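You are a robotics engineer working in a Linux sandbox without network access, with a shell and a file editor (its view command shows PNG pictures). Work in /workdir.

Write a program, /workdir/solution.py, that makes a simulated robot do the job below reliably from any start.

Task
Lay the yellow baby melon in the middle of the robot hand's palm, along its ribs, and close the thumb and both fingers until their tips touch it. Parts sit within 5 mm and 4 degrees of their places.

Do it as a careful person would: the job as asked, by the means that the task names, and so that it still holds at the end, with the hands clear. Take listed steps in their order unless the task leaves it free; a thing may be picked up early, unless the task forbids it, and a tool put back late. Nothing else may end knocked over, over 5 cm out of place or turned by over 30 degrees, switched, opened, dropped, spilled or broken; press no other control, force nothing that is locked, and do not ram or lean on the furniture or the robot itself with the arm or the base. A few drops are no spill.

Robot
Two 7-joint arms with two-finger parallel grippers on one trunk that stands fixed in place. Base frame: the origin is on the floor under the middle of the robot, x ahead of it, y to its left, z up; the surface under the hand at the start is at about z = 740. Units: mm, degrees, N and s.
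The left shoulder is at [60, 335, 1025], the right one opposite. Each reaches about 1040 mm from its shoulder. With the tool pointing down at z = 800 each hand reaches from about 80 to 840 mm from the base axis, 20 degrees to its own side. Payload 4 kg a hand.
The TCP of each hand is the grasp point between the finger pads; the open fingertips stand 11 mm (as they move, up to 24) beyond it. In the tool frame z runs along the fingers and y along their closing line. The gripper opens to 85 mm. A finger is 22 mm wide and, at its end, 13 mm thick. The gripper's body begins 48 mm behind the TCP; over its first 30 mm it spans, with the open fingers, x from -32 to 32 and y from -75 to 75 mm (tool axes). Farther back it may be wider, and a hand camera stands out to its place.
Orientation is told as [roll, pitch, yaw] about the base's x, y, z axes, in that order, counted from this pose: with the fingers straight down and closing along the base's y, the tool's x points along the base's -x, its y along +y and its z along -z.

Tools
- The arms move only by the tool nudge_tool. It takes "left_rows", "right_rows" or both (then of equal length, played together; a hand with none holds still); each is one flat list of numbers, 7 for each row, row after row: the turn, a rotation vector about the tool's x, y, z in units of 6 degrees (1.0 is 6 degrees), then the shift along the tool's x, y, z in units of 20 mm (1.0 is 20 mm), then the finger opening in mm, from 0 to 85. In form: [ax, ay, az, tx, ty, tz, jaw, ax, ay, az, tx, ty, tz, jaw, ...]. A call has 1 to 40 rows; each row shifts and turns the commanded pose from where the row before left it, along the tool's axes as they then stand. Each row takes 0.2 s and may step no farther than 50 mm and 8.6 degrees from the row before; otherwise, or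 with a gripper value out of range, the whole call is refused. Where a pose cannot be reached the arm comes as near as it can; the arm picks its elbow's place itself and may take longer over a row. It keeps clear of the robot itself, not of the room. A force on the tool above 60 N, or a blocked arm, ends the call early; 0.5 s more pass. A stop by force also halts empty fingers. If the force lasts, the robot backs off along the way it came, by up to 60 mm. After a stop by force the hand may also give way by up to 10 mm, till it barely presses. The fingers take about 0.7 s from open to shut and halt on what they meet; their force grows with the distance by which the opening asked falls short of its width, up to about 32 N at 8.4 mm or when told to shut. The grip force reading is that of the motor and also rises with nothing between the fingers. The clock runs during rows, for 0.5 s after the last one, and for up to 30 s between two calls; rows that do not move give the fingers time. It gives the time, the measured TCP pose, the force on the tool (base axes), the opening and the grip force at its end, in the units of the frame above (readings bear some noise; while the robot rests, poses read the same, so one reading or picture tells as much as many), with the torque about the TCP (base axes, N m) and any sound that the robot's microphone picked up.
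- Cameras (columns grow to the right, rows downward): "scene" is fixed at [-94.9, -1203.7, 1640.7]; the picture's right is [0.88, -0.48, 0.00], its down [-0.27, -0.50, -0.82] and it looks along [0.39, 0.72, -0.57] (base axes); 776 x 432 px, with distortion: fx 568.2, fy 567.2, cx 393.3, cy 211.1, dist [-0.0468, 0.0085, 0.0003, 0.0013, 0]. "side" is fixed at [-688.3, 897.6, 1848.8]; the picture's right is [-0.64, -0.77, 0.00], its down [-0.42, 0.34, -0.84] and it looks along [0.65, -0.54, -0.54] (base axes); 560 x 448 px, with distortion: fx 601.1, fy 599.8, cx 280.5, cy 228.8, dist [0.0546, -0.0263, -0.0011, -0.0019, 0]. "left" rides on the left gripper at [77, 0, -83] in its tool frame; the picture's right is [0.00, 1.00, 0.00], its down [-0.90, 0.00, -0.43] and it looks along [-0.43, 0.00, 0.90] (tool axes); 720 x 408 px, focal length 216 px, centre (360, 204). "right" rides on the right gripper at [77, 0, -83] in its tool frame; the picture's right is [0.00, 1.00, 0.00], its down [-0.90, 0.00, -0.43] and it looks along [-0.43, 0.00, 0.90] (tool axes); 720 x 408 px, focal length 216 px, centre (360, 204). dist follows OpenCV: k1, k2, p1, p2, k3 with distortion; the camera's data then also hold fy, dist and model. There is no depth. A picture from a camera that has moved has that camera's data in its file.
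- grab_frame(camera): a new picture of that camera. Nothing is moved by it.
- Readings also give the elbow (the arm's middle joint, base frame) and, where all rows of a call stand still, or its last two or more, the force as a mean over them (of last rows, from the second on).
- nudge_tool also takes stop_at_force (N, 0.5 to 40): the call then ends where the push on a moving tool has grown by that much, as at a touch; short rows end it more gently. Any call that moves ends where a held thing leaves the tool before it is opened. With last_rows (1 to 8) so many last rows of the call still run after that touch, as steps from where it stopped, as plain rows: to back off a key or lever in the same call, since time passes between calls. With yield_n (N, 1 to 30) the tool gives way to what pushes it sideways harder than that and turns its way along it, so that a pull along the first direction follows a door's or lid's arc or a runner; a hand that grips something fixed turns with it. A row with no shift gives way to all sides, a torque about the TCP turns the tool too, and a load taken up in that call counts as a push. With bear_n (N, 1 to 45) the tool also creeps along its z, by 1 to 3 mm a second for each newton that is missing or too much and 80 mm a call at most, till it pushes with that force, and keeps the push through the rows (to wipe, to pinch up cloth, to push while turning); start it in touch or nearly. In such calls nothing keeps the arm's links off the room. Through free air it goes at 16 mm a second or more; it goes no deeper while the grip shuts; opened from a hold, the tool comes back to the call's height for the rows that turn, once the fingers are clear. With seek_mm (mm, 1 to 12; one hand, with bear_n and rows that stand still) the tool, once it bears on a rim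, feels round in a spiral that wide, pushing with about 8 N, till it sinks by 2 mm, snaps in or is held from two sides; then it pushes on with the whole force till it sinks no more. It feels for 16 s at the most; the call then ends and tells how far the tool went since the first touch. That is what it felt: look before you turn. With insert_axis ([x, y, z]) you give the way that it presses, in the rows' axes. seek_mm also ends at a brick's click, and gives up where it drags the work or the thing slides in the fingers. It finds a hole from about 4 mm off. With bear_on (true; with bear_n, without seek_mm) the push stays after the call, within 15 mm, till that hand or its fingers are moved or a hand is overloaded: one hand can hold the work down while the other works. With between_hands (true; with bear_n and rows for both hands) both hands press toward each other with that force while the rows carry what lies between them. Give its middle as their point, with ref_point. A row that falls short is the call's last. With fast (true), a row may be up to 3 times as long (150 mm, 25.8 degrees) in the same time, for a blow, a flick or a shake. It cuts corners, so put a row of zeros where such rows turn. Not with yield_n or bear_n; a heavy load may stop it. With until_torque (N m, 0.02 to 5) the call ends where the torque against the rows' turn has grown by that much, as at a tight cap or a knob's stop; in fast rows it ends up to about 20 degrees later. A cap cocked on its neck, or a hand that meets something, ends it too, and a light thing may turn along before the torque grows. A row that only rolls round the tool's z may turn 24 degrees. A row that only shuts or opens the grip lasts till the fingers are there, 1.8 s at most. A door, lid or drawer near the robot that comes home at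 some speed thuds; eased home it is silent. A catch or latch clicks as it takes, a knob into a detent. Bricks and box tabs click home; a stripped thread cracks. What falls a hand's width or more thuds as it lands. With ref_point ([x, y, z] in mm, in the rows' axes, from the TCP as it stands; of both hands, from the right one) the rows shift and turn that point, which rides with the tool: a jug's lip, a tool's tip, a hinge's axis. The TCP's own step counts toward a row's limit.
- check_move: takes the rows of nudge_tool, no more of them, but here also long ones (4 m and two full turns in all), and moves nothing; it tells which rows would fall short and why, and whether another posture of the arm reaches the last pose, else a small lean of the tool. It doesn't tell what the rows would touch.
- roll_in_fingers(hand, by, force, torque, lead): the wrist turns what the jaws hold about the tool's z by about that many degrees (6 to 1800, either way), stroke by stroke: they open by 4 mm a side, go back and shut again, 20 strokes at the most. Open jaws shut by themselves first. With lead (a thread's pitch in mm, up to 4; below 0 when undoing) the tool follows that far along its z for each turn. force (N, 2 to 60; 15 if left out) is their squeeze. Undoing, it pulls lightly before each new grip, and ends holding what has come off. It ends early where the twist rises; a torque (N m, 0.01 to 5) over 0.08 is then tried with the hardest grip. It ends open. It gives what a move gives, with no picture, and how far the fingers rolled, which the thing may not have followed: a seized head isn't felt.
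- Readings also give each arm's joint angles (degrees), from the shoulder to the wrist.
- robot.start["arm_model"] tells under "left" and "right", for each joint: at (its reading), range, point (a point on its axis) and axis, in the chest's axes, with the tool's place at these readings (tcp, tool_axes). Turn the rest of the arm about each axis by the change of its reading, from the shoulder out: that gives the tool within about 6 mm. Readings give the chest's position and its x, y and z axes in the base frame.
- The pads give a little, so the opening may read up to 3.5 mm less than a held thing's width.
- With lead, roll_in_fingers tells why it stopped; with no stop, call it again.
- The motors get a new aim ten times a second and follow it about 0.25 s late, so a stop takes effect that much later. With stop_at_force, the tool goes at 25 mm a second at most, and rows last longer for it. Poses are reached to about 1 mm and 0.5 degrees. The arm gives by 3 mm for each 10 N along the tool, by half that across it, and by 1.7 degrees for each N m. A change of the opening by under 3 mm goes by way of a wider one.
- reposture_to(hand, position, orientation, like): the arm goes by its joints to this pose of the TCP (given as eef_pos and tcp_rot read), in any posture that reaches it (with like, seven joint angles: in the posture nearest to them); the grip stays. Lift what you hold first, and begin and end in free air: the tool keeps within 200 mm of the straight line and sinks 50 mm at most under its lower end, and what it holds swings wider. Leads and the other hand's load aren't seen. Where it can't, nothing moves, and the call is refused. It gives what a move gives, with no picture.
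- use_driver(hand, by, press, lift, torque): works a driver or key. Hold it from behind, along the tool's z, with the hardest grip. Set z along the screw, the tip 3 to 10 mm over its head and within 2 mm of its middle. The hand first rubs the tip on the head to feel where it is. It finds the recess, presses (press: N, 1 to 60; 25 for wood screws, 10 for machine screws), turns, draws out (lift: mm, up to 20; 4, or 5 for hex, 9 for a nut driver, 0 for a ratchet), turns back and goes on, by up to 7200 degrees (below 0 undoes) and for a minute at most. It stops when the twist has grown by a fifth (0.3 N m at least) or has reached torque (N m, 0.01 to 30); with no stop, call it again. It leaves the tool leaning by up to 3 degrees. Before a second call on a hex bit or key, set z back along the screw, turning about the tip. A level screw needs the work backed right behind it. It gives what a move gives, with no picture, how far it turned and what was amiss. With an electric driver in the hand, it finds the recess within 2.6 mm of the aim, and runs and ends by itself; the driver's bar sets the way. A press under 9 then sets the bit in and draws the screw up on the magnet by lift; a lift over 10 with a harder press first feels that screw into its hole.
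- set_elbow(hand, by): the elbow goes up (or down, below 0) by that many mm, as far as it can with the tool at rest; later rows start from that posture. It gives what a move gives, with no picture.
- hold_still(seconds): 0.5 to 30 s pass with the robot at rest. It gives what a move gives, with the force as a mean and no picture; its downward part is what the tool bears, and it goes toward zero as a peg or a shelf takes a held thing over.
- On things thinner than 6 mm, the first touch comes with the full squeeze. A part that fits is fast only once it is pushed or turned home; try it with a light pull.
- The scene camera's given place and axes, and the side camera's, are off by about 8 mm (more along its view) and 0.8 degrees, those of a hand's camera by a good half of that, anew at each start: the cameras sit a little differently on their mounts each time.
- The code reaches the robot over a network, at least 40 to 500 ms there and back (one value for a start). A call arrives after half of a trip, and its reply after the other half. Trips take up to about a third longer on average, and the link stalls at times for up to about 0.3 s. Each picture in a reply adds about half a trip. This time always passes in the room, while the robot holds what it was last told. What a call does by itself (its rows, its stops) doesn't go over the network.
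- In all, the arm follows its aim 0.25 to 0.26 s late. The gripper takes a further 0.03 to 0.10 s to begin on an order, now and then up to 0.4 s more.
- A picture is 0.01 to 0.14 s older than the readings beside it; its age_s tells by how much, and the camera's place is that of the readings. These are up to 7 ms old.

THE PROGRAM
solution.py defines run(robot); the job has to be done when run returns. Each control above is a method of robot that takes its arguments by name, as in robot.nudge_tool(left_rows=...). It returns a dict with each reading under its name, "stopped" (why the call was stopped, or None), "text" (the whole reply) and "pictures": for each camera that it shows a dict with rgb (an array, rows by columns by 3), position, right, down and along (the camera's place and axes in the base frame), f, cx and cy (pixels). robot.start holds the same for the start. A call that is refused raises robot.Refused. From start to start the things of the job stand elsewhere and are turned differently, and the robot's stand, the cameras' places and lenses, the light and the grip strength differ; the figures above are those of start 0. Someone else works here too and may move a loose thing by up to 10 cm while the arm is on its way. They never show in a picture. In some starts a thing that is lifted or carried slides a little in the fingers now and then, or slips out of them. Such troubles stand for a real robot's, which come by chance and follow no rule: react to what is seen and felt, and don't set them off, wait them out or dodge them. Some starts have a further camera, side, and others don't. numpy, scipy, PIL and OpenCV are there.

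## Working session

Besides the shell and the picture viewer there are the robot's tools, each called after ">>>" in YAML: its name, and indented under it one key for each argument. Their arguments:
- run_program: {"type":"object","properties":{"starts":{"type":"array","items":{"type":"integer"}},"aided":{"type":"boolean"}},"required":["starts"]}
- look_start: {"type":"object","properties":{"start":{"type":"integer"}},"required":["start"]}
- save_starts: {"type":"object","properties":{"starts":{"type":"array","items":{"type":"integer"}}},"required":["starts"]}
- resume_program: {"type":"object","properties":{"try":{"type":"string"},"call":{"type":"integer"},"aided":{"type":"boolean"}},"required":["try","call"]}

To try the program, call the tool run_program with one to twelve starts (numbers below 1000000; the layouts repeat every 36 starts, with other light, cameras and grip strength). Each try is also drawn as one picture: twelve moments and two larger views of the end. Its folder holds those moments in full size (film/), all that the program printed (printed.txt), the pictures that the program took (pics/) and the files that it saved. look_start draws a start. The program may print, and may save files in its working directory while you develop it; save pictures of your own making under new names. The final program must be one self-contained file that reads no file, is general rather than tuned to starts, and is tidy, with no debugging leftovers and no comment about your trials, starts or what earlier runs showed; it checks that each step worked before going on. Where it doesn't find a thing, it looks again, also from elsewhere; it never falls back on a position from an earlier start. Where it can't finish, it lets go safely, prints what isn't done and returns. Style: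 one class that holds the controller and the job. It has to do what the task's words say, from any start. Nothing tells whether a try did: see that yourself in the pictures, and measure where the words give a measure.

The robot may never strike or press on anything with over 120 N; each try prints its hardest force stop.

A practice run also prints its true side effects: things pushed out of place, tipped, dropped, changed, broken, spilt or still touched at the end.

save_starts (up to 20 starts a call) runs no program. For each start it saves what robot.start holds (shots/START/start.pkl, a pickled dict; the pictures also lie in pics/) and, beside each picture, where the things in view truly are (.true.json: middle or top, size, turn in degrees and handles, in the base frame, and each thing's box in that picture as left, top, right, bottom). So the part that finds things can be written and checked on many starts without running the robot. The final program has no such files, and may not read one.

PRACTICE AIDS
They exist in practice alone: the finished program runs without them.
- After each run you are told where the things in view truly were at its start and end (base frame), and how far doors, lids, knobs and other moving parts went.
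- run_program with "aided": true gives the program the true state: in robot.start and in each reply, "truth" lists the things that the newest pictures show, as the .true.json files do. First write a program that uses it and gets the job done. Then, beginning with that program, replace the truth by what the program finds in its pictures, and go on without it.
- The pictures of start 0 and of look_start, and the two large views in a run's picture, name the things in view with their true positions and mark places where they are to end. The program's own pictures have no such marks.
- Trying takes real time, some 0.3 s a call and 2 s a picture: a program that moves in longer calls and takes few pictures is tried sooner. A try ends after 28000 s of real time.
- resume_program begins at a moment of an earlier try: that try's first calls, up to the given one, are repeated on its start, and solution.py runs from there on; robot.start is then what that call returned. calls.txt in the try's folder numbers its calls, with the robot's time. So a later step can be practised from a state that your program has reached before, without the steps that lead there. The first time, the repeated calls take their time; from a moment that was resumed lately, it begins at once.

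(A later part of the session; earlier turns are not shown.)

>>> run_program:
  starts: [3,4,8,13,17,22,31,35]
  aided: true

```text
start 3: the program ran to its end; ended at 32 s after 25 calls; force stops 0; side effects: none; picture: runs/009_start3/film.png
truly, at the start (base frame, mm): baby melon middle [439.0, 185.0, 767.0], turned 69.0 degrees; robot back finger middle [387.0, -200.0, 826.0], turned to -0.0 degrees (shut 0.0, open 96.0); robot front finger middle [352.0, -200.0, 826.0], turned to -0.0 degrees (shut 0.0, open 96.0); robot thumb middle [370.0, -40.0, 826.0], turned to -0.0 degrees (shut 0.0, open 96.0); melon rest middle [340.0, 130.0, 744.0], turned -90.0 degrees; leaflet middle [650.0, -273.0, 873.0], turned -70.0 degrees
truly, at the end (base frame, mm): baby melon middle [439.0, 185.0, 767.0], turned 69.0 degrees; robot thumb middle [370.0, -40.0, 826.0], turned to -0.0 degrees (shut 0.0, open 96.0); robot back finger middle [387.0, -200.0, 826.0], turned to -0.0 degrees (shut 0.0, open 96.0); robot front finger middle [352.0, -200.0, 826.0], turned to -0.0 degrees (shut 0.0, open 96.0); melon rest middle [340.0, 130.0, 744.0], turned -90.0 degrees; leaflet middle [650.0, -273.0, 873.0], turned -70.0 degrees
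truly, parts that move: robot back finger turns from 0 (shut) to 96 (open) degrees: -0 at the start, -0 to -0 on the way, -0 at the end; robot front finger turns from 0 (shut) to 96 (open) degrees: -0 at the start, -0 to -0 on the way, -0 at the end; robot thumb turns from 0 (shut) to 96 (open) degrees: -0 at the start, -0 to -0 on the way, -0 at the end
2 257.7 944. ] F [-0.2, -1.0, 0.5] T [-0.02, 0.0, 0.02] open 85.2 0.1 stop None []
[231.3, 403.8, 1402.4] [-20.9, 26.7, -43.9, 100.5, 20.8, 61.2, 80.9]
left t 19.4 err [ 0.3 -0.2 -0.2] [ 0.09 -0.04 -0.2 ] p [438.1 181.6 904.6] F [0.5, -0.6, -0.1] T [0.03, 0.0, -0.01] open 85.2 0.1 stop None []
[262.1, 369.2, 1393.0] [-8.9, 29.5, -43.2, 105.4, 24.4, 54.9, 66.1]
left t 21.6 err [-0.2 -0.4  0.2] [ 0.31  0.05 -0.25] p [408.4 167.7 915.3] F [0.6, 0.2, -0.1] T [0.0, -0.01, -0.02] open 85.2 0.1 stop None []
[230.2, 353.9, 1408.4] [-5.9, 24.9, -50.9, 113.5, 37.0, 53.0, 86.0]
{'stopped': None, 'text': 'left hand would fall short: row 3 (row 3: joint 4 at its end (1 is at the shoulder); short by 572.0 mm and 0.0 degrees; no clear posture reaches the last pose from here)', 'left hand would fall short': 'row 3 (row 3: joint 4 at its end (1 is at the shoulder); short by 572.0 mm and 0.0 degrees; no clear posture reaches the last pose from here)', 'truth': [{'name': 'baby melon', 'centre': [439.0, 185.0, 767.0], 'size': [79.0, 54.0, 54.0], 'yaw': 69.0, 'tilt': 1, 'foot_top_z': [739.0, 794.0]}, {'name': 'melon rest', 'centre': [340.0, 130.0, 744.0], 'size': [100.0, 72.0, 9.0], 'yaw': -90.0, 'tilt': 0, 'foot_top_z': [740.0, 749.0]}, {'name': 'robot thumb', 'centre': [370.0, -40.0, 826.0], 'moves': 'turns', 'axis': [1.0, 0.0, 0.0], 'pivot': [370.0, -74.0, 816.0], 'now': -0.0, 'shut_open': [0.0, 96.0]}, {'name': 'robot back finger', 'centre':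 [387.0, -200.0, 826.0], 'moves': 'turns', 'axis': [-1.0, 0.0, 0.0], 'pivot': [387.0, -166.0, 816.0], 'now': -0.0, 'shut_open': [0.0, 96.0]}, {'name': 'robot front finger', 'centre': [352.0, -200.0, 826.0], 'moves': 'turns', 'axis': [-1.0, 0.0, 0.0], 'pivot': [352.0, -166.0, 816.0], 'now': -0.0, 'shut_open': [0.0, 96.0]}, {'name': 'leaflet', 'centre': [650.0, -273.0, 873.0], 'size': [420.0, 193.0, 265.0], 'yaw': -70.0, 'tilt': 0, 'foot_top_z': [740.0, 1005.0]}], 'pictures': {}}
left t 23.4 err [-0.6 -2.3 -0.9] [-0.2  0.  -0.1] p [ 429.4   57.7 1019.1] F [0.7, 0.2, 0.7] T [0.0, 0.04, 0.0] open 85.2 0.1 stop None []
right t 26.1 err [-1.2 -0.2  1.3] [-0.2  0.  -0. ] p [ 428.8  -90.2 1031.3] F [-0.1, -0.8, 0.4] T [0.01, 0.01, -0.01] open 85.3 0.1 stop None []
left t 29.3 err [-0.3  0.1 -0.6] [ 0.   0.1 -0.1] p [ 429.7   60.1 1019.4] F [-0.8, 0.1, 0.2] T [0.0, -0.01, 0.0] open 85.2 0.0 stop None []
left t 31.6 err [ 0.1  0.4 -0.4] [-0.1  0.1  0.1] p [ 430.1   60.4 1019.6] F [0.3, -0.6, 0.4] T [-0.01, -0.01, 0.02] open 0.0 25.9 stop None []

start 4: the program ran to its end; ended at 22 s after 18 calls; force stops 0; side effects: none; picture: runs/009_start4/film.png
truly, at the start (base frame, mm): baby melon middle [246.0, 12.0, 767.0], turned 83.0 degrees; robot thumb middle [370.0, -90.0, 826.0], turned to -0.0 degrees (shut 0.0, open 96.0); melon rest middle [340.0, 80.0, 744.0], turned -90.0 degrees; robot back finger middle [387.0, -250.0, 826.0], turned to -0.0 degrees (shut 0.0, open 96.0); robot front finger middle [352.0, -250.0, 826.0], turned to -0.0 degrees (shut 0.0, open 96.0); leaflet middle [681.0, -428.0, 873.0], turned -103.0 degrees
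truly, at the end (base frame, mm): baby melon middle [246.0, 12.0, 767.0], turned 83.0 degrees; robot thumb middle [370.0, -90.0, 826.0], turned to -0.0 degrees (shut 0.0, open 96.0); melon rest middle [340.0, 80.0, 744.0], turned -90.0 degrees; robot back finger middle [387.0, -250.0, 826.0], turned to -0.0 degrees (shut 0.0, open 96.0); robot front finger middle [352.0, -250.0, 826.0], turned to -0.0 degrees (shut 0.0, open 96.0); leaflet middle [681.0, -428.0, 873.0], turned -103.0 degrees
truly, parts that move: robot thumb turns from 0 (shut) to 96 (open) degrees: -0 at the start, -0 to -0 on the way, -0 at the end; robot back finger turns from 0 (shut) to 96 (open) degrees: -0 at the start, -0 to -0 on the way, -0 at the end; robot front finger turns from 0 (shut) to 96 (open) degrees: -0 at the start, -0 to -0 on the way, -0 at the end
 [ 411.2 -170.   957.5] F [0.5, 0.1, -0.5] T [-0.01, 0.01, -0.01] open 85.3 0.0 stop None []
[310.1, 101.5, 1278.0] [43.3, 53.4, -24.0, 42.4, 10.8, 91.8, 120.8]
left t 11.1 err [-0.1 -0.5  0.1] [-0.14 -0.01  0.28] p [ 362.7 -179.1  972.2] F [0.1, 0.5, 0.1] T [-0.02, 0.02, 0.03] open 85.3 0.0 stop None []
[211.1, 70.0, 1316.5] [60.7, 45.9, -7.8, 52.0, 14.5, 86.9, 62.0]
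left t 14.0 err [0.3 0.3 0.2] [-0.2   0.    0.03] p [ 400.3  120.3 1050.2] F [1.2, 0.0, -0.2] T [-0.01, -0.01, -0.01] open 85.3 0.2 stop None []
left t 17.5 err [-1.  -0.   0.4] [-0.2   0.02 -0.1 ] p [254.4  88.4 944.4] F [1.1, 0.5, 0.3] T [0.01, -0.02, -0.02] open 85.3 0.0 stop None []
[117.1, 301.0, 1440.4] [33.1, 8.9, -20.1, 118.3, 3.6, 53.3, 42.0]
left t 19.3 err [ 0.5 -0.6  0.2] [-0.19  0.12 -0.1 ] p [246.1   8.1 905. ] F [0.5, -0.9, 0.4] T [0.0, -0.04, 0.01] open 85.3 0.0 stop None []
[162.8, 231.6, 1422.1] [45.4, 20.2, -18.4, 112.2, 8.1, 48.8, 29.0]
left t 21.8 err [-1.1  0.  -0.3] [-0.21 -0.06 -0.23] p [219.5 -11.7 914.8] F [0.0, 0.0, -0.3] T [0.0, 0.03, 0.01] open 85.3 0.0 stop None []
[163.9, 201.4, 1408.8] [53.2, 23.5, -25.6, 107.2, 22.0, 58.3, 47.0]
{'stopped': None, 'text': 'left hand would fall short: row 3 (row 3: joint 4 at its end (1 is at the shoulder); short by 441.0 mm and 0.0 degrees; no clear posture reaches the last pose from here)', 'left hand would fall short': 'row 3 (row 3: joint 4 at its end (1 is at the shoulder); short by 441.0 mm and 0.0 degrees; no clear posture reaches the last pose from here)', 'truth': [{'name': 'baby melon', 'centre': [246.0, 12.0, 767.0], 'size': [79.0, 54.0, 54.0], 'yaw': 83.0, 'tilt': 1, 'foot_top_z': [739.0, 794.0]}, {'name': 'robot thumb', 'centre': [370.0, -90.0, 826.0], 'moves': 'turns', 'axis': [1.0, 0.0, 0.0], 'pivot': [370.0, -124.0, 816.0], 'now': -0.0, 'shut_open': [0.0, 96.0]}, {'name': 'melon rest', 'centre': [340.0, 80.0, 744.0], 'size': [100.0, 72.0, 9.0], 'yaw': -90.0, 'tilt': 0, 'foot_top_z': [740.0, 749.0]}, {'name': 'robot back finger', 'centre': [387.0, -250.0, 826.0], 'moves': 'turns', 'axis': [-1.0, 0.0, 0.0], 'pivot': [387.0, -216.0, 816.0], 'now': -0.0, 'shut_open': [0.0, 96.0]}, {'name': 'robot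 front finger', 'centre': [352.0, -250.0, 826.0], 'moves': 'turns', 'axis': [-1.0, 0.0, 0.0], 'pivot': [352.0, -216.0, 816.0], 'now': -0.0, 'shut_open': [0.0, 96.0]}, {'name': 'leaflet', 'centre': [681.0, -428.0, 873.0], 'size': [420.0, 193.0, 265.0], 'yaw': -103.0, 'tilt': 0, 'foot_top_z': [740.0, 1005.0]}], 'pictures': {}}

start 8: the program ran to its end; ended at 30 s after 18 calls; force stops 0; side effects: none; picture: runs/009_start8/film.png
truly, at the start (base frame, mm): baby melon middle [369.0, -43.0, 767.0], turned 118.0 degrees; robot front finger middle [452.0, -300.0, 826.0], turned to -0.0 degrees (shut 0.0, open 96.0); robot back finger middle [487.0, -300.0, 826.0], turned to -0.0 degrees (shut 0.0, open 96.0); robot thumb middle [470.0, -140.0, 826.0], turned to -0.0 degrees (shut 0.0, open 96.0); melon rest middle [440.0, 30.0, 744.0], turned -90.0 degrees; leaflet middle [788.0, -522.0, 873.0], turned -90.0 degrees
truly, at the end (base frame, mm): baby melon middle [369.0, -43.0, 767.0], turned 118.0 degrees; melon rest middle [440.0, 30.0, 744.0], turned -90.0 degrees; robot thumb middle [470.0, -140.0, 826.0], turned to -0.0 degrees (shut 0.0, open 96.0); robot front finger middle [452.0, -300.0, 826.0], turned to -0.0 degrees (shut 0.0, open 96.0); robot back finger middle [487.0, -300.0, 826.0], turned to -0.0 degrees (shut 0.0, open 96.0)
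truly, parts that move: robot front finger turns from 0 (shut) to 96 (open) degrees: -0 at the start, -0 to -0 on the way, -0 at the end; robot back finger turns from 0 (shut) to 96 (open) degrees: -0 at the start, -0 to -0 on the way, -0 at the end; robot thumb turns from 0 (shut) to 96 (open) degrees: -0 at the start, -0 to -0 on the way, -0 at the end
en 85.2 0.1 stop None []
[197.7, 184.3, 1395.7] [47.5, 28.6, -1.5, 78.6, 2.1, 57.6, 175.5]
left t 15.1 err [ -3.8 100.3  31.7] [-0.3  -0.3   0.05] p [ 507.6 -119.7  988.7] F [0.1, 0.8, 0.3] T [0.0, 0.0, -0.01] open 85.2 0.0 stop None []
[331.5, 91.7, 1240.7] [41.9, 59.2, 0.9, 20.9, -7.7, 106.8, 136.8]
left t 17.7 err [-3.9 99.9 33.1] [-0.53 -0.32 -0.  ] p [ 458.9 -128.7 1005.2] F [0.6, -0.1, 0.2] T [0.03, 0.01, 0.03] open 85.2 0.0 stop None []
[216.2, 71.0, 1314.8] [60.0, 45.8, 17.0, 46.4, -2.4, 89.8, 82.1]
left t 20.9 err [-5.1 98.7 31.5] [-0.49 -0.4  -0.11] p [ 394.9  218.7 1081.5] F [-0.1, 0.0, 0.0] T [0.0, 0.0, 0.04] open 85.2 0.1 stop None []
left t 25.1 err [-4.6 98.5 30.7] [-0.12 -0.41 -0.2 ] p [328.3 123.5 974.7] F [0.0, 0.7, 0.0] T [-0.01, -0.01, 0.02] open 85.2 0.1 stop None []
[106.4, 289.3, 1442.6] [47.7, 8.5, 11.7, 111.5, -1.9, 59.7, 27.0]
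left t 26.9 err [-4.1 98.5 31.1] [-0.12 -0.41 -0.2 ] p [366.5  52.5 935.9] F [-0.3, 0.0, -1.0] T [0.03, -0.02, -0.01] open 85.2 0.1 stop None []
[156.1, 215.7, 1415.9] [51.6, 20.7, 12.9, 103.0, -5.3, 56.4, 25.5]
left t 29.3 err [-3.9 98.7 31.6] [-0.4  -0.42  0.11] p [357.9  21.7 946.7] F [0.8, 0.1, -0.4] T [0.03, -0.01, 0.0] open 85.2 0.1 stop None []
[168.5, 183.3, 1403.0] [55.7, 25.6, 6.2, 93.4, 5.7, 66.8, 49.4]
{'stopped': None, 'text': 'left hand would fall short: row 3 (row 3: joint 4 at its end (1 is at the shoulder); short by 542.0 mm and 0.0 degrees; no clear posture reaches the last pose from here)', 'left hand would fall short': 'row 3 (row 3: joint 4 at its end (1 is at the shoulder); short by 542.0 mm and 0.0 degrees; no clear posture reaches the last pose from here)', 'truth': [{'name': 'baby melon', 'centre': [369.0, -43.0, 767.0], 'size': [79.0, 54.0, 54.0], 'yaw': 118.0, 'tilt': 1, 'foot_top_z': [739.0, 794.0]}, {'name': 'melon rest', 'centre': [440.0, 30.0, 744.0], 'size': [100.0, 72.0, 9.0], 'yaw': -90.0, 'tilt': 0, 'foot_top_z': [740.0, 749.0]}, {'name': 'robot thumb', 'centre': [470.0, -140.0, 826.0], 'moves': 'turns', 'axis': [1.0, 0.0, 0.0], 'pivot': [470.0, -174.0, 816.0], 'now': -0.0, 'shut_open': [0.0, 96.0]}, {'name': 'robot front finger', 'centre': [452.0, -300.0, 826.0], 'moves': 'turns', 'axis': [-1.0, 0.0, 0.0], 'pivot': [452.0, -266.0, 816.0], 'now': -0.0, 'shut_open': [0.0, 96.0]}, {'name': 'robot back finger', 'centre': [487.0, -300.0, 826.0], 'moves': 'turns', 'axis': [-1.0, 0.0, 0.0], 'pivot': [487.0, -266.0, 816.0], 'now': -0.0, 'shut_open': [0.0, 96.0]}], 'pictures': {}}

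start 13: the program ran to its end; ended at 22 s after 18 calls; force stops 0; side effects: none; picture: runs/009_start13/film.png
truly, at the start (base frame, mm): baby melon middle [381.0, -76.0, 767.0], turned -179.0 degrees; robot back finger middle [388.0, -300.0, 826.0], turned to -0.0 degrees (shut 0.0, open 96.0); robot front finger middle [353.0, -300.0, 826.0], turned to -0.0 degrees (shut 0.0, open 96.0); leaflet middle [636.0, -401.0, 873.0], turned -94.0 degrees; robot thumb middle [370.0, -140.0, 826.0], turned to -0.0 degrees (shut 0.0, open 96.0); melon rest middle [340.0, 30.0, 744.0], turned -90.0 degrees
truly, at the end (base frame, mm): baby melon middle [381.0, -76.0, 767.0], turned -179.0 degrees; robot thumb middle [370.0, -140.0, 826.0], turned to -0.0 degrees (shut 0.0, open 96.0); melon rest middle [340.0, 30.0, 744.0], turned -90.0 degrees; robot front finger middle [353.0, -300.0, 826.0], turned to -0.0 degrees (shut 0.0, open 96.0); robot back finger middle [388.0, -300.0, 826.0], turned to -0.0 degrees (shut 0.0, open 96.0); leaflet middle [636.0, -401.0, 873.0], turned -94.0 degrees
truly, parts that move: robot back finger turns from 0 (shut) to 96 (open) degrees: -0 at the start, -0 to -0 on the way, -0 at the end; robot front finger turns from 0 (shut) to 96 (open) degrees: -0 at the start, -0 to -0 on the way, -0 at the end; robot thumb turns from 0 (shut) to 96 (open) degrees: -0 at the start, -0 to -0 on the way, -0 at the end
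p [ 411.7 -220.6  956.3] F [-0.5, 0.4, -0.1] T [-0.03, 0.01, -0.01] open 85.0 0.0 stop None []
[302.3, 45.1, 1218.7] [50.2, 63.0, -21.0, 20.8, 10.0, 102.6, 121.1]
left t 11.9 err [-0.2 -0.  -1.1] [0.06 0.08 0.12] p [ 362.6 -228.6  971. ] F [0.2, 0.0, -0.6] T [0.0, 0.03, -0.01] open 85.0 0.1 stop None []
[216.1, 23.2, 1267.7] [64.1, 54.9, -6.5, 33.7, 14.2, 96.2, 62.8]
left t 14.9 err [-0.4 -0.4 -1.1] [ 0.   0.1 -0.2] p [ 399.6  119.6 1048.9] F [-0.2, 0.3, -0.5] T [0.02, -0.02, -0.02] open 85.0 0.1 stop None []
left t 17.4 err [-0.8 -2.9 -2.2] [ 0.1  0.1 -0. ] p [457.2 -77.6 941.8] F [0.2, -0.4, -0.2] T [0.0, -0.04, 0.03] open 85.0 0.1 stop None []
[286.0, 167.2, 1343.1] [36.7, 41.4, -17.8, 67.3, 12.1, 73.3, 125.2]
left t 19.2 err [ 1.7 -2.3 -1.1] [-0.   0.1  0. ] p [379.3 -78.4 903.7] F [-1.4, 0.1, 0.0] T [0.02, -0.01, 0.01] open 85.0 0.0 stop None []
[255.3, 169.1, 1361.5] [40.8, 37.2, -18.7, 83.2, 12.7, 61.7, 117.0]
left t 21.7 err [ 0.7 -0.1 -0.2] [ 0.14 -0.01 -0.08] p [355.5 -98.9 914.9] F [-0.6, 0.0, -0.6] T [0.0, 0.01, -0.01] open 85.0 0.1 stop None []
[195.9, 118.9, 1364.5] [59.1, 36.6, -3.4, 80.5, 13.0, 65.8, 71.6]
{'stopped': None, 'text': 'left hand would fall short: row 3 (row 3: joint 4 at its end (1 is at the shoulder); short by 621.0 mm and 0.0 degrees; no clear posture reaches the last pose from here)', 'left hand would fall short': 'row 3 (row 3: joint 4 at its end (1 is at the shoulder); short by 621.0 mm and 0.0 degrees; no clear posture reaches the last pose from here)', 'truth': [{'name': 'baby melon', 'centre': [381.0, -76.0, 767.0], 'size': [79.0, 54.0, 54.0], 'yaw': -179.0, 'tilt': 1, 'foot_top_z': [739.0, 794.0]}, {'name': 'robot thumb', 'centre': [370.0, -140.0, 826.0], 'moves': 'turns', 'axis': [1.0, 0.0, 0.0], 'pivot': [370.0, -174.0, 816.0], 'now':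 -0.0, 'shut_open': [0.0, 96.0]}, {'name': 'melon rest', 'centre': [340.0, 30.0, 744.0], 'size': [100.0, 72.0, 9.0], 'yaw': -90.0, 'tilt': 0, 'foot_top_z': [740.0, 749.0]}, {'name': 'robot front finger', 'centre': [353.0, -300.0, 826.0], 'moves': 'turns', 'axis': [-1.0, 0.0, 0.0], 'pivot': [353.0, -266.0, 816.0], 'now': -0.0, 'shut_open': [0.0, 96.0]}, {'name': 'robot back finger', 'centre': [388.0, -300.0, 826.0], 'moves': 'turns', 'axis': [-1.0, 0.0, 0.0], 'pivot': [388.0, -266.0, 816.0], 'now': -0.0, 'shut_open': [0.0, 96.0]}, {'name': 'leaflet', 'centre': [636.0, -401.0, 873.0], 'size': [420.0, 193.0, 265.0], 'yaw': -94.0, 'tilt': 0, 'foot_top_z': [740.0, 1005.0]}], 'pictures': {}}

start 17: the program ran to its end; ended at 24 s after 18 calls; force stops 0; side effects: none; picture: runs/009_start17/film.png
truly, at the start (base frame, mm): baby melon middle [487.0, 218.0, 767.0], turned -29.0 degrees; robot back finger middle [437.0, -200.0, 826.0], turned to -0.0 degrees (shut 0.0, open 96.0); robot front finger middle [402.0, -200.0, 826.0], turned to -0.0 degrees (shut 0.0, open 96.0); robot thumb middle [420.0, -40.0, 826.0], turned to -0.0 degrees (shut 0.0, open 96.0); leaflet middle [633.0, -382.0, 873.0], turned -97.0 degrees; melon rest middle [361.0, 122.0, 744.0], turned -63.0 degrees
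truly, at the end (base frame, mm): baby melon middle [487.0, 218.0, 767.0], turned -29.0 degrees; melon rest middle [361.0, 122.0, 744.0], turned -63.0 degrees; robot thumb middle [420.0, -40.0, 826.0], turned to -0.0 degrees (shut 0.0, open 96.0); robot front finger middle [402.0, -200.0, 826.0], turned to -0.0 degrees (shut 0.0, open 96.0); robot back finger middle [437.0, -200.0, 826.0], turned to -0.0 degrees (shut 0.0, open 96.0); leaflet middle [633.0, -382.0, 873.0], turned -97.0 degrees
truly, parts that move: robot back finger turns from 0 (shut) to 96 (open) degrees: -0 at the start, -0 to -0 on the way, -0 at the end; robot front finger turns from 0 (shut) to 96 (open) degrees: -0 at the start, -0 to -0 on the way, -0 at the end; robot thumb turns from 0 (shut) to 96 (open) degrees: -0 at the start, -0 to -0 on the way, -0 at the end
3 -120.7  957.9] F [-0.5, -0.3, 0.4] T [-0.01, -0.03, 0.01] open 85.1 0.0 stop None []
[341.0, 136.0, 1275.3] [35.3, 54.0, -29.8, 42.9, 15.7, 93.2, 125.1]
left t 13.3 err [-0.9 -1.1 -0.7] [-0.27 -0.16 -0.05] p [ 411.9 -129.7  971.4] F [0.8, 0.1, 0.6] T [0.01, 0.06, -0.02] open 85.1 0.0 stop None []
[243.5, 113.8, 1334.3] [51.3, 43.1, -13.9, 58.4, 18.9, 83.2, 65.4]
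left t 16.1 err [ 0.4 -0.9 -1. ] [ 0.  -0.1  0.1] p [ 400.4  119.1 1049. ] F [0.1, 0.1, 0.1] T [0.02, 0.0, -0.02] open 85.1 0.0 stop None []
left t 18.5 err [ 1.5 -2.  -1.7] [0.14 0.04 0.1 ] p [555.8 178.7 942.3] F [0.2, 0.1, -0.5] T [-0.01, 0.02, -0.04] open 85.1 0.0 stop None []
[328.8, 375.4, 1344.8] [-7.9, 41.0, -45.8, 79.1, 29.7, 72.2, 169.1]
left t 20.6 err [-0.8 -0.4 -1.1] [ 0.04 -0.14  0.2 ] p [483.2 219.2 903.7] F [-0.4, 0.0, 0.2] T [0.0, -0.04, -0.02] open 85.1 0.1 stop None []
[291.7, 414.7, 1366.8] [-18.3, 36.3, -51.3, 99.5, 32.4, 60.1, 164.4]
left t 23.2 err [-0.6  0.1 -0.1] [-0.08 -0.12 -0.12] p [452.3 211.5 915. ] F [-0.4, 0.3, -0.6] T [0.0, 0.0, -0.03] open 85.1 0.1 stop None []
[214.5, 366.2, 1416.2] [-10.3, 22.6, -40.6, 112.7, 29.6, 45.4, 121.8]
{'stopped': None, 'text': 'left hand would fall short: row 3 (row 3: joint 7 at its end (1 is at the shoulder); short by 664.0 mm and 0.0 degrees; no clear posture reaches the last pose from here)', 'left hand would fall short': 'row 3 (row 3: joint 7 at its end (1 is at the shoulder); short by 664.0 mm and 0.0 degrees; no clear posture reaches the last pose from here)', 'truth': [{'name': 'baby melon', 'centre': [487.0, 218.0, 767.0], 'size': [79.0, 54.0, 54.0], 'yaw': -29.0, 'tilt': 69, 'foot_top_z': [732.0, 801.0]}, {'name': 'melon rest', 'centre': [361.0, 122.0, 744.0], 'size': [100.0, 72.0, 9.0], 'yaw': -63.0, 'tilt': 0, 'foot_top_z': [740.0, 749.0]}, {'name': 'robot thumb', 'centre': [420.0, -40.0, 826.0], 'moves': 'turns', 'axis': [1.0, 0.0, 0.0], 'pivot': [420.0, -74.0, 816.0], 'now': -0.0, 'shut_open': [0.0, 96.0]}, {'name': 'robot front finger', 'centre': [402.0, -200.0, 826.0], 'moves': 'turns', 'axis': [-1.0, 0.0, 0.0], 'pivot': [402.0, -166.0, 816.0], 'now': -0.0, 'shut_open': [0.0, 96.0]}, {'name':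 'robot back finger', 'centre': [437.0, -200.0, 826.0], 'moves': 'turns', 'axis': [-1.0, 0.0, 0.0], 'pivot': [437.0, -166.0, 816.0], 'now': -0.0, 'shut_open': [0.0, 96.0]}, {'name': 'leaflet', 'centre': [633.0, -382.0, 873.0], 'size': [420.0, 193.0, 265.0], 'yaw': -97.0, 'tilt': 0, 'foot_top_z': [740.0, 1005.0]}], 'pictures': {}}

start 22: the program ran to its end; ended at 26 s after 18 calls; force stops 0; side effects: none; picture: runs/009_start22/film.png
truly, at the start (base frame, mm): baby melon middle [480.0, 174.0, 767.0], turned 52.0 degrees; robot back finger middle [437.0, -250.0, 826.0], turned to -0.0 degrees (shut 0.0, open 96.0); robot front finger middle [402.0, -250.0, 826.0], turned to -0.0 degrees (shut 0.0, open 96.0); robot thumb middle [420.0, -90.0, 826.0], turned to -0.0 degrees (shut 0.0, open 96.0); leaflet middle [639.0, -422.0, 873.0], turned -69.0 degrees; melon rest middle [390.0, 80.0, 744.0], turned -90.0 degrees
truly, at the end (base frame, mm): baby melon middle [480.0, 174.0, 767.0], turned 52.0 degrees; melon rest middle [390.0, 80.0, 744.0], turned -90.0 degrees; robot thumb middle [420.0, -90.0, 826.0], turned to -0.0 degrees (shut 0.0, open 96.0); robot front finger middle [402.0, -250.0, 826.0], turned to -0.0 degrees (shut 0.0, open 96.0); robot back finger middle [437.0, -250.0, 826.0], turned to -0.0 degrees (shut 0.0, open 96.0); leaflet middle [639.0, -422.0, 873.0], turned -69.0 degrees
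truly, parts that move: robot back finger turns from 0 (shut) to 96 (open) degrees: -0 at the start, -0 to -0 on the way, -0 at the end; robot front finger turns from 0 (shut) to 96 (open) degrees: -0 at the start, -0 to -0 on the way, -0 at the end; robot thumb turns from 0 (shut) to 96 (open) degrees: -0 at the start, -0 to -0 on the way, -0 at the end
[ 462.  -169.8  956.7] F [0.7, 0.1, 0.3] T [0.01, 0.0, -0.04] open 85.1 0.1 stop None []
[341.0, 86.8, 1226.0] [42.0, 62.2, -31.3, 24.7, 19.3, 102.1, 124.1]
left t 13.9 err [-0.7  1.2  0.7] [-0.28 -0.02  0.07] p [ 412.1 -177.4  972.8] F [-0.2, -1.0, -0.3] T [-0.05, 0.02, -0.01] open 85.1 0.1 stop None []
[254.9, 72.7, 1294.2] [54.0, 50.4, -16.9, 44.1, 21.8, 90.9, 64.0]
left t 17.0 err [1.5 0.5 0.6] [ 0.   0.1 -0.1] p [ 401.5  120.5 1050.6] F [-0.1, -0.3, -1.1] T [0.03, 0.0, 0.02] open 85.1 0.1 stop None []
left t 19.9 err [ 0.1  0.9 -0.7] [-0.2 -0.1 -0.1] p [527.5 235.6 943.3] F [0.3, -0.4, -0.7] T [0.01, -0.01, -0.02] open 85.1 0.0 stop None []
[267.5, 342.3, 1392.2] [-2.1, 29.6, -20.4, 88.8, 10.9, 63.4, 107.3]
left t 22.0 err [-2.   1.2  0.3] [ 0.02 -0.14 -0.2 ] p [475.9 172.5 905.1] F [-0.1, -0.4, -0.2] T [0.0, -0.03, 0.01] open 85.1 0.0 stop None []
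[263.1, 313.6, 1394.1] [6.3, 28.8, -20.9, 98.6, 12.2, 54.8, 96.3]
left t 24.8 err [ 0.3 -0.4  0.1] [-0.1  -0.02  0.08] p [446.3 166.4 915.2] F [-0.3, 0.9, -0.2] T [0.03, 0.02, 0.02] open 85.1 0.0 stop None []
[209.9, 319.0, 1416.1] [6.1, 21.6, -28.0, 110.5, 24.0, 45.2, 119.9]
{'stopped': None, 'text': 'left hand would fall short: row 3 (row 3: joint 4 at its end (1 is at the shoulder); short by 613.0 mm and 0.0 degrees; no clear posture reaches the last pose from here)', 'left hand would fall short': 'row 3 (row 3: joint 4 at its end (1 is at the shoulder); short by 613.0 mm and 0.0 degrees; no clear posture reaches the last pose from here)', 'truth': [{'name': 'baby melon', 'centre': [480.0, 174.0, 767.0], 'size': [79.0, 54.0, 54.0], 'yaw': 52.0, 'tilt': 1, 'foot_top_z': [739.0, 794.0]}, {'name': 'melon rest', 'centre': [390.0, 80.0, 744.0], 'size': [100.0, 72.0, 9.0], 'yaw': -90.0, 'tilt': 0, 'foot_top_z': [740.0, 749.0]}, {'name': 'robot thumb', 'centre': [420.0, -90.0, 826.0], 'moves': 'turns', 'axis': [1.0, 0.0, 0.0], 'pivot': [420.0, -124.0, 816.0], 'now': -0.0, 'shut_open': [0.0, 96.0]}, {'name': 'robot front finger', 'centre': [402.0, -250.0, 826.0], 'moves': 'turns', 'axis': [-1.0, 0.0, 0.0], 'pivot': [402.0, -216.0, 816.0], 'now': -0.0, 'shut_open': [0.0, 96.0]}, {'name': 'robot back finger', 'centre': [437.0, -250.0, 826.0], 'moves': 'turns', 'axis': [-1.0, 0.0, 0.0], 'pivot': [437.0, -216.0, 816.0], 'now': -0.0, 'shut_open': [0.0, 96.0]}, {'name': 'leaflet', 'centre': [639.0, -422.0, 873.0], 'size': [420.0, 193.0, 265.0], 'yaw': -69.0, 'tilt': 0, 'foot_top_z': [740.0, 1005.0]}], 'pictures': {}}

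start 31: the program ran to its end; ended at 24 s after 18 calls; force stops 0; side effects: none; picture: runs/009_start31/film.png
truly, at the start (base frame, mm): baby melon middle [486.0, 306.0, 767.0], turned 66.0 degrees; robot thumb middle [420.0, 60.0, 826.0], turned to -0.0 degrees (shut 0.0, open 96.0); robot front finger middle [403.0, -100.0, 826.0], turned to -0.0 degrees (shut 0.0, open 96.0); robot back finger middle [438.0, -100.0, 826.0], turned to -0.0 degrees (shut 0.0, open 96.0); melon rest middle [390.0, 230.0, 744.0], turned -90.0 degrees
truly, at the end (base frame, mm): baby melon middle [486.0, 306.0, 767.0], turned 66.0 degrees; robot thumb middle [420.0, 60.0, 826.0], turned to -0.0 degrees (shut 0.0, open 96.0); melon rest middle [390.0, 230.0, 744.0], turned -90.0 degrees; robot back finger middle [438.0, -100.0, 826.0], turned to -0.0 degrees (shut 0.0, open 96.0); robot front finger middle [403.0, -100.0, 826.0], turned to -0.0 degrees (shut 0.0, open 96.0); leaflet middle [670.0, -196.0, 873.0], turned -102.0 degrees
truly, parts that move: robot thumb turns from 0 (shut) to 96 (open) degrees: -0 at the start, -0 to -0 on the way, -0 at the end; robot front finger turns from 0 (shut) to 96 (open) degrees: -0 at the start, -0 to -0 on the way, -0 at the end; robot back finger turns from 0 (shut) to 96 (open) degrees: -0 at the start, -0 to -0 on the way, -0 at the end
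 T [0.01, 0.0, 0.03] open 85.5 0.0 stop None []
[208.0, -28.3, 1189.6] [69.3, 66.5, 97.8, 69.3, -69.4, 114.7, -175.2]
left t 14.2 err [ 46.1  20.3 -15.6] [ -8.55  17.6  -47.75] p [458.9  -8.3 956.5] F [-0.7, 0.0, -0.7] T [0.0, 0.02, 0.0] open 85.5 0.1 stop None []
[208.6, -36.3, 1169.8] [69.9, 68.9, 102.7, 70.9, -72.6, 117.0, -175.5]
left t 17.8 err [153.7 -40.2 -60.3] [ -6.74  13.54 -37.55] p [553.7  79.8 989.7] F [-0.7, 0.0, 0.1] T [0.0, 0.02, 0.0] open 85.5 0.0 stop None []
left t 19.6 err [  84.1 -267.7    6.5] [-14.95  18.43 -88.72] p [601.4 108.6 950.5] F [0.6, 0.0, 0.4] T [0.03, -0.03, -0.02] open 85.5 0.1 stop None []
[420.3, 199.6, 1198.7] [20.8, 64.9, 9.2, 18.5, -13.3, 117.7, -175.5]
left t 21.5 err [  34.6 -161.2   35.7] [-14.92  18.32 -88.74] p [519.2 141.7 940.5] F [0.5, 0.4, -0.4] T [-0.01, 0.02, 0.02] open 85.5 0.1 stop None []
[339.8, 211.9, 1315.4] [23.6, 46.1, 9.9, 60.4, -10.7, 95.2, -170.5]
left t 24.0 err [  56. -122.   40.] [-14.89  18.21 -88.63] p [510.8 168.8 955.1] F [-0.1, -0.7, 0.1] T [0.02, 0.03, 0.0] open 85.5 0.1 stop None []
[310.3, 280.0, 1356.6] [12.5, 37.7, -0.7, 72.4, -10.1, 84.6, -128.6]
{'stopped': None, 'text': 'left hand would fall short: row 3 (row 3: joint 6, 7 at its end (1 is at the shoulder); short by 672.0 mm and 0.0 degrees; no clear posture reaches the last pose from here)', 'left hand would fall short': 'row 3 (row 3: joint 6, 7 at its end (1 is at the shoulder); short by 672.0 mm and 0.0 degrees; no clear posture reaches the last pose from here)', 'truth': [{'name': 'baby melon', 'centre': [486.0, 306.0, 767.0], 'size': [79.0, 54.0, 54.0], 'yaw': 66.0, 'tilt': 1, 'foot_top_z': [739.0, 794.0]}, {'name': 'robot thumb', 'centre': [420.0, 60.0, 826.0], 'moves': 'turns', 'axis': [1.0, 0.0, 0.0], 'pivot': [420.0, 26.0, 816.0], 'now':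 -0.0, 'shut_open': [0.0, 96.0]}, {'name': 'melon rest', 'centre': [390.0, 230.0, 744.0], 'size': [100.0, 72.0, 9.0], 'yaw': -90.0, 'tilt': 0, 'foot_top_z': [740.0, 749.0]}, {'name': 'robot back finger', 'centre': [438.0, -100.0, 826.0], 'moves': 'turns', 'axis': [-1.0, 0.0, 0.0], 'pivot': [438.0, -66.0, 816.0], 'now': -0.0, 'shut_open': [0.0, 96.0]}, {'name': 'robot front finger', 'centre': [403.0, -100.0, 826.0], 'moves': 'turns', 'axis': [-1.0, 0.0, 0.0], 'pivot': [403.0, -66.0, 816.0], 'now': -0.0, 'shut_open': [0.0, 96.0]}, {'name': 'leaflet', 'centre': [670.0, -196.0, 873.0], 'size': [420.0, 193.0, 265.0], 'yaw': -102.0, 'tilt': 0, 'foot_top_z': [740.0, 1005.0]}], 'pictures': {}}

start 35: the program ran to its end; ended at 27 s after 18 calls; force stops 0; side effects: none; picture: runs/009_start35/film.png
truly, at the start (base frame, mm): baby melon middle [672.0, 35.0, 766.0], turned 49.0 degrees; robot front finger middle [452.0, -200.0, 826.0], turned to -0.0 degrees (shut 0.0, open 96.0); robot back finger middle [487.0, -200.0, 826.0], turned to -0.0 degrees (shut 0.0, open 96.0); robot thumb middle [470.0, -40.0, 826.0], turned to -0.0 degrees (shut 0.0, open 96.0); melon rest middle [567.0, 82.0, 744.0], turned -78.0 degrees
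truly, at the end (base frame, mm): baby melon middle [672.0, 35.0, 766.0], turned 49.0 degrees; melon rest middle [567.0, 82.0, 744.0], turned -78.0 degrees; robot thumb middle [470.0, -40.0, 826.0], turned to -0.0 degrees (shut 0.0, open 96.0); robot back finger middle [487.0, -200.0, 826.0], turned to -0.0 degrees (shut 0.0, open 96.0); robot front finger middle [452.0, -200.0, 826.0], turned to -0.0 degrees (shut 0.0, open 96.0); leaflet middle [707.0, -419.0, 873.0], turned -89.0 degrees
truly, parts that move: robot front finger turns from 0 (shut) to 96 (open) degrees: -0 at the start, -0 to -0 on the way, -0 at the end; robot back finger turns from 0 (shut) to 96 (open) degrees: -0 at the start, -0 to -0 on the way, -0 at the end; robot thumb turns from 0 (shut) to 96 (open) degrees: -0 at the start, -0 to -0 on the way, -0 at the end
3 -119.4  956.6] F [0.1, 0.5, 0.1] T [-0.02, -0.05, -0.02] open 85.5 0.1 stop None []
[360.9, 118.0, 1227.6] [36.3, 61.7, -28.6, 25.1, 17.5, 102.6, 130.7]
left t 13.7 err [ 0.7 -1.3 -1.1] [ 0.03 -0.28  0.06] p [ 463.5 -129.9  971. ] F [0.1, 0.4, -0.4] T [-0.03, 0.04, -0.02] open 85.5 0.1 stop None []
[272.2, 101.2, 1307.9] [48.3, 48.1, -14.3, 48.8, 20.3, 87.3, 70.2]
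left t 16.5 err [-1.5 -0.6 -2.1] [-0.  -0.1 -0.2] p [ 398.5  119.4 1047.9] F [0.3, 0.7, 1.3] T [-0.02, 0.01, 0.01] open 85.5 0.0 stop None []
left t 21.4 err [-2.3  0.3 -1.3] [-0.12 -0.29 -0.1 ] p [720.2  93.4 941.7] F [-0.2, -1.1, 0.7] T [-0.02, 0.0, 0.01] open 85.5 0.1 stop None []
[438.5, 202.5, 1156.8] [19.5, 72.2, -34.0, 1.1, 33.9, 106.5, 110.9]
left t 23.6 err [ 0.   0.6 -0.5] [-0.21 -0.09  0.  ] p [669.8  33.1 903.3] F [0.0, -0.4, -0.6] T [-0.01, 0.04, -0.04] open 85.5 0.0 stop None []
[419.4, 223.5, 1216.8] [17.4, 63.2, -35.7, 33.6, 31.3, 88.3, 94.8]
left t 26.1 err [-0.2  0.7 -0.5] [-0.16 -0.23 -0.04] p [637.5  30.3 913.6] F [0.7, 0.8, 1.0] T [0.0, -0.01, 0.01] open 85.5 0.1 stop None []
[383.8, 260.0, 1283.0] [13.8, 52.7, -40.3, 59.6, 40.7, 72.0, 120.1]
{'stopped': None, 'text': 'left hand would fall short: row 3 (row 3: joint 4 at its end (1 is at the shoulder); short by 852.0 mm and 0.0 degrees; no clear posture reaches the last pose from here)', 'left hand would fall short': 'row 3 (row 3: joint 4 at its end (1 is at the shoulder); short by 852.0 mm and 0.0 degrees; no clear posture reaches the last pose from here)', 'truth': [{'name': 'baby melon', 'centre': [672.0, 35.0, 766.0], 'size': [79.0, 54.0, 54.0], 'yaw': 49.0, 'tilt': 159, 'foot_top_z': [732.0, 801.0]}, {'name': 'melon rest', 'centre': [567.0, 82.0, 744.0], 'size': [100.0, 72.0, 9.0], 'yaw': -78.0, 'tilt': 0, 'foot_top_z': [740.0, 749.0]}, {'name': 'robot thumb', 'centre': [470.0, -40.0, 826.0], 'moves': 'turns', 'axis': [1.0, 0.0, 0.0], 'pivot': [470.0, -74.0, 816.0], 'now': -0.0, 'shut_open': [0.0, 96.0]}, {'name': 'robot back finger', 'centre': [487.0, -200.0, 826.0], 'moves': 'turns', 'axis': [-1.0, 0.0, 0.0], 'pivot': [487.0, -166.0, 816.0], 'now': -0.0, 'shut_open': [0.0, 96.0]}, {'name': 'robot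 front finger', 'centre': [452.0, -200.0, 826.0], 'moves': 'turns', 'axis': [-1.0, 0.0, 0.0], 'pivot': [452.0, -166.0, 816.0], 'now': -0.0, 'shut_open': [0.0, 96.0]}, {'name': 'leaflet', 'centre': [707.0, -419.0, 873.0], 'size': [420.0, 193.0, 265.0], 'yaw': -89.0, 'tilt': 0, 'foot_top_z': [740.0, 1005.0]}], 'pictures': {}}
```

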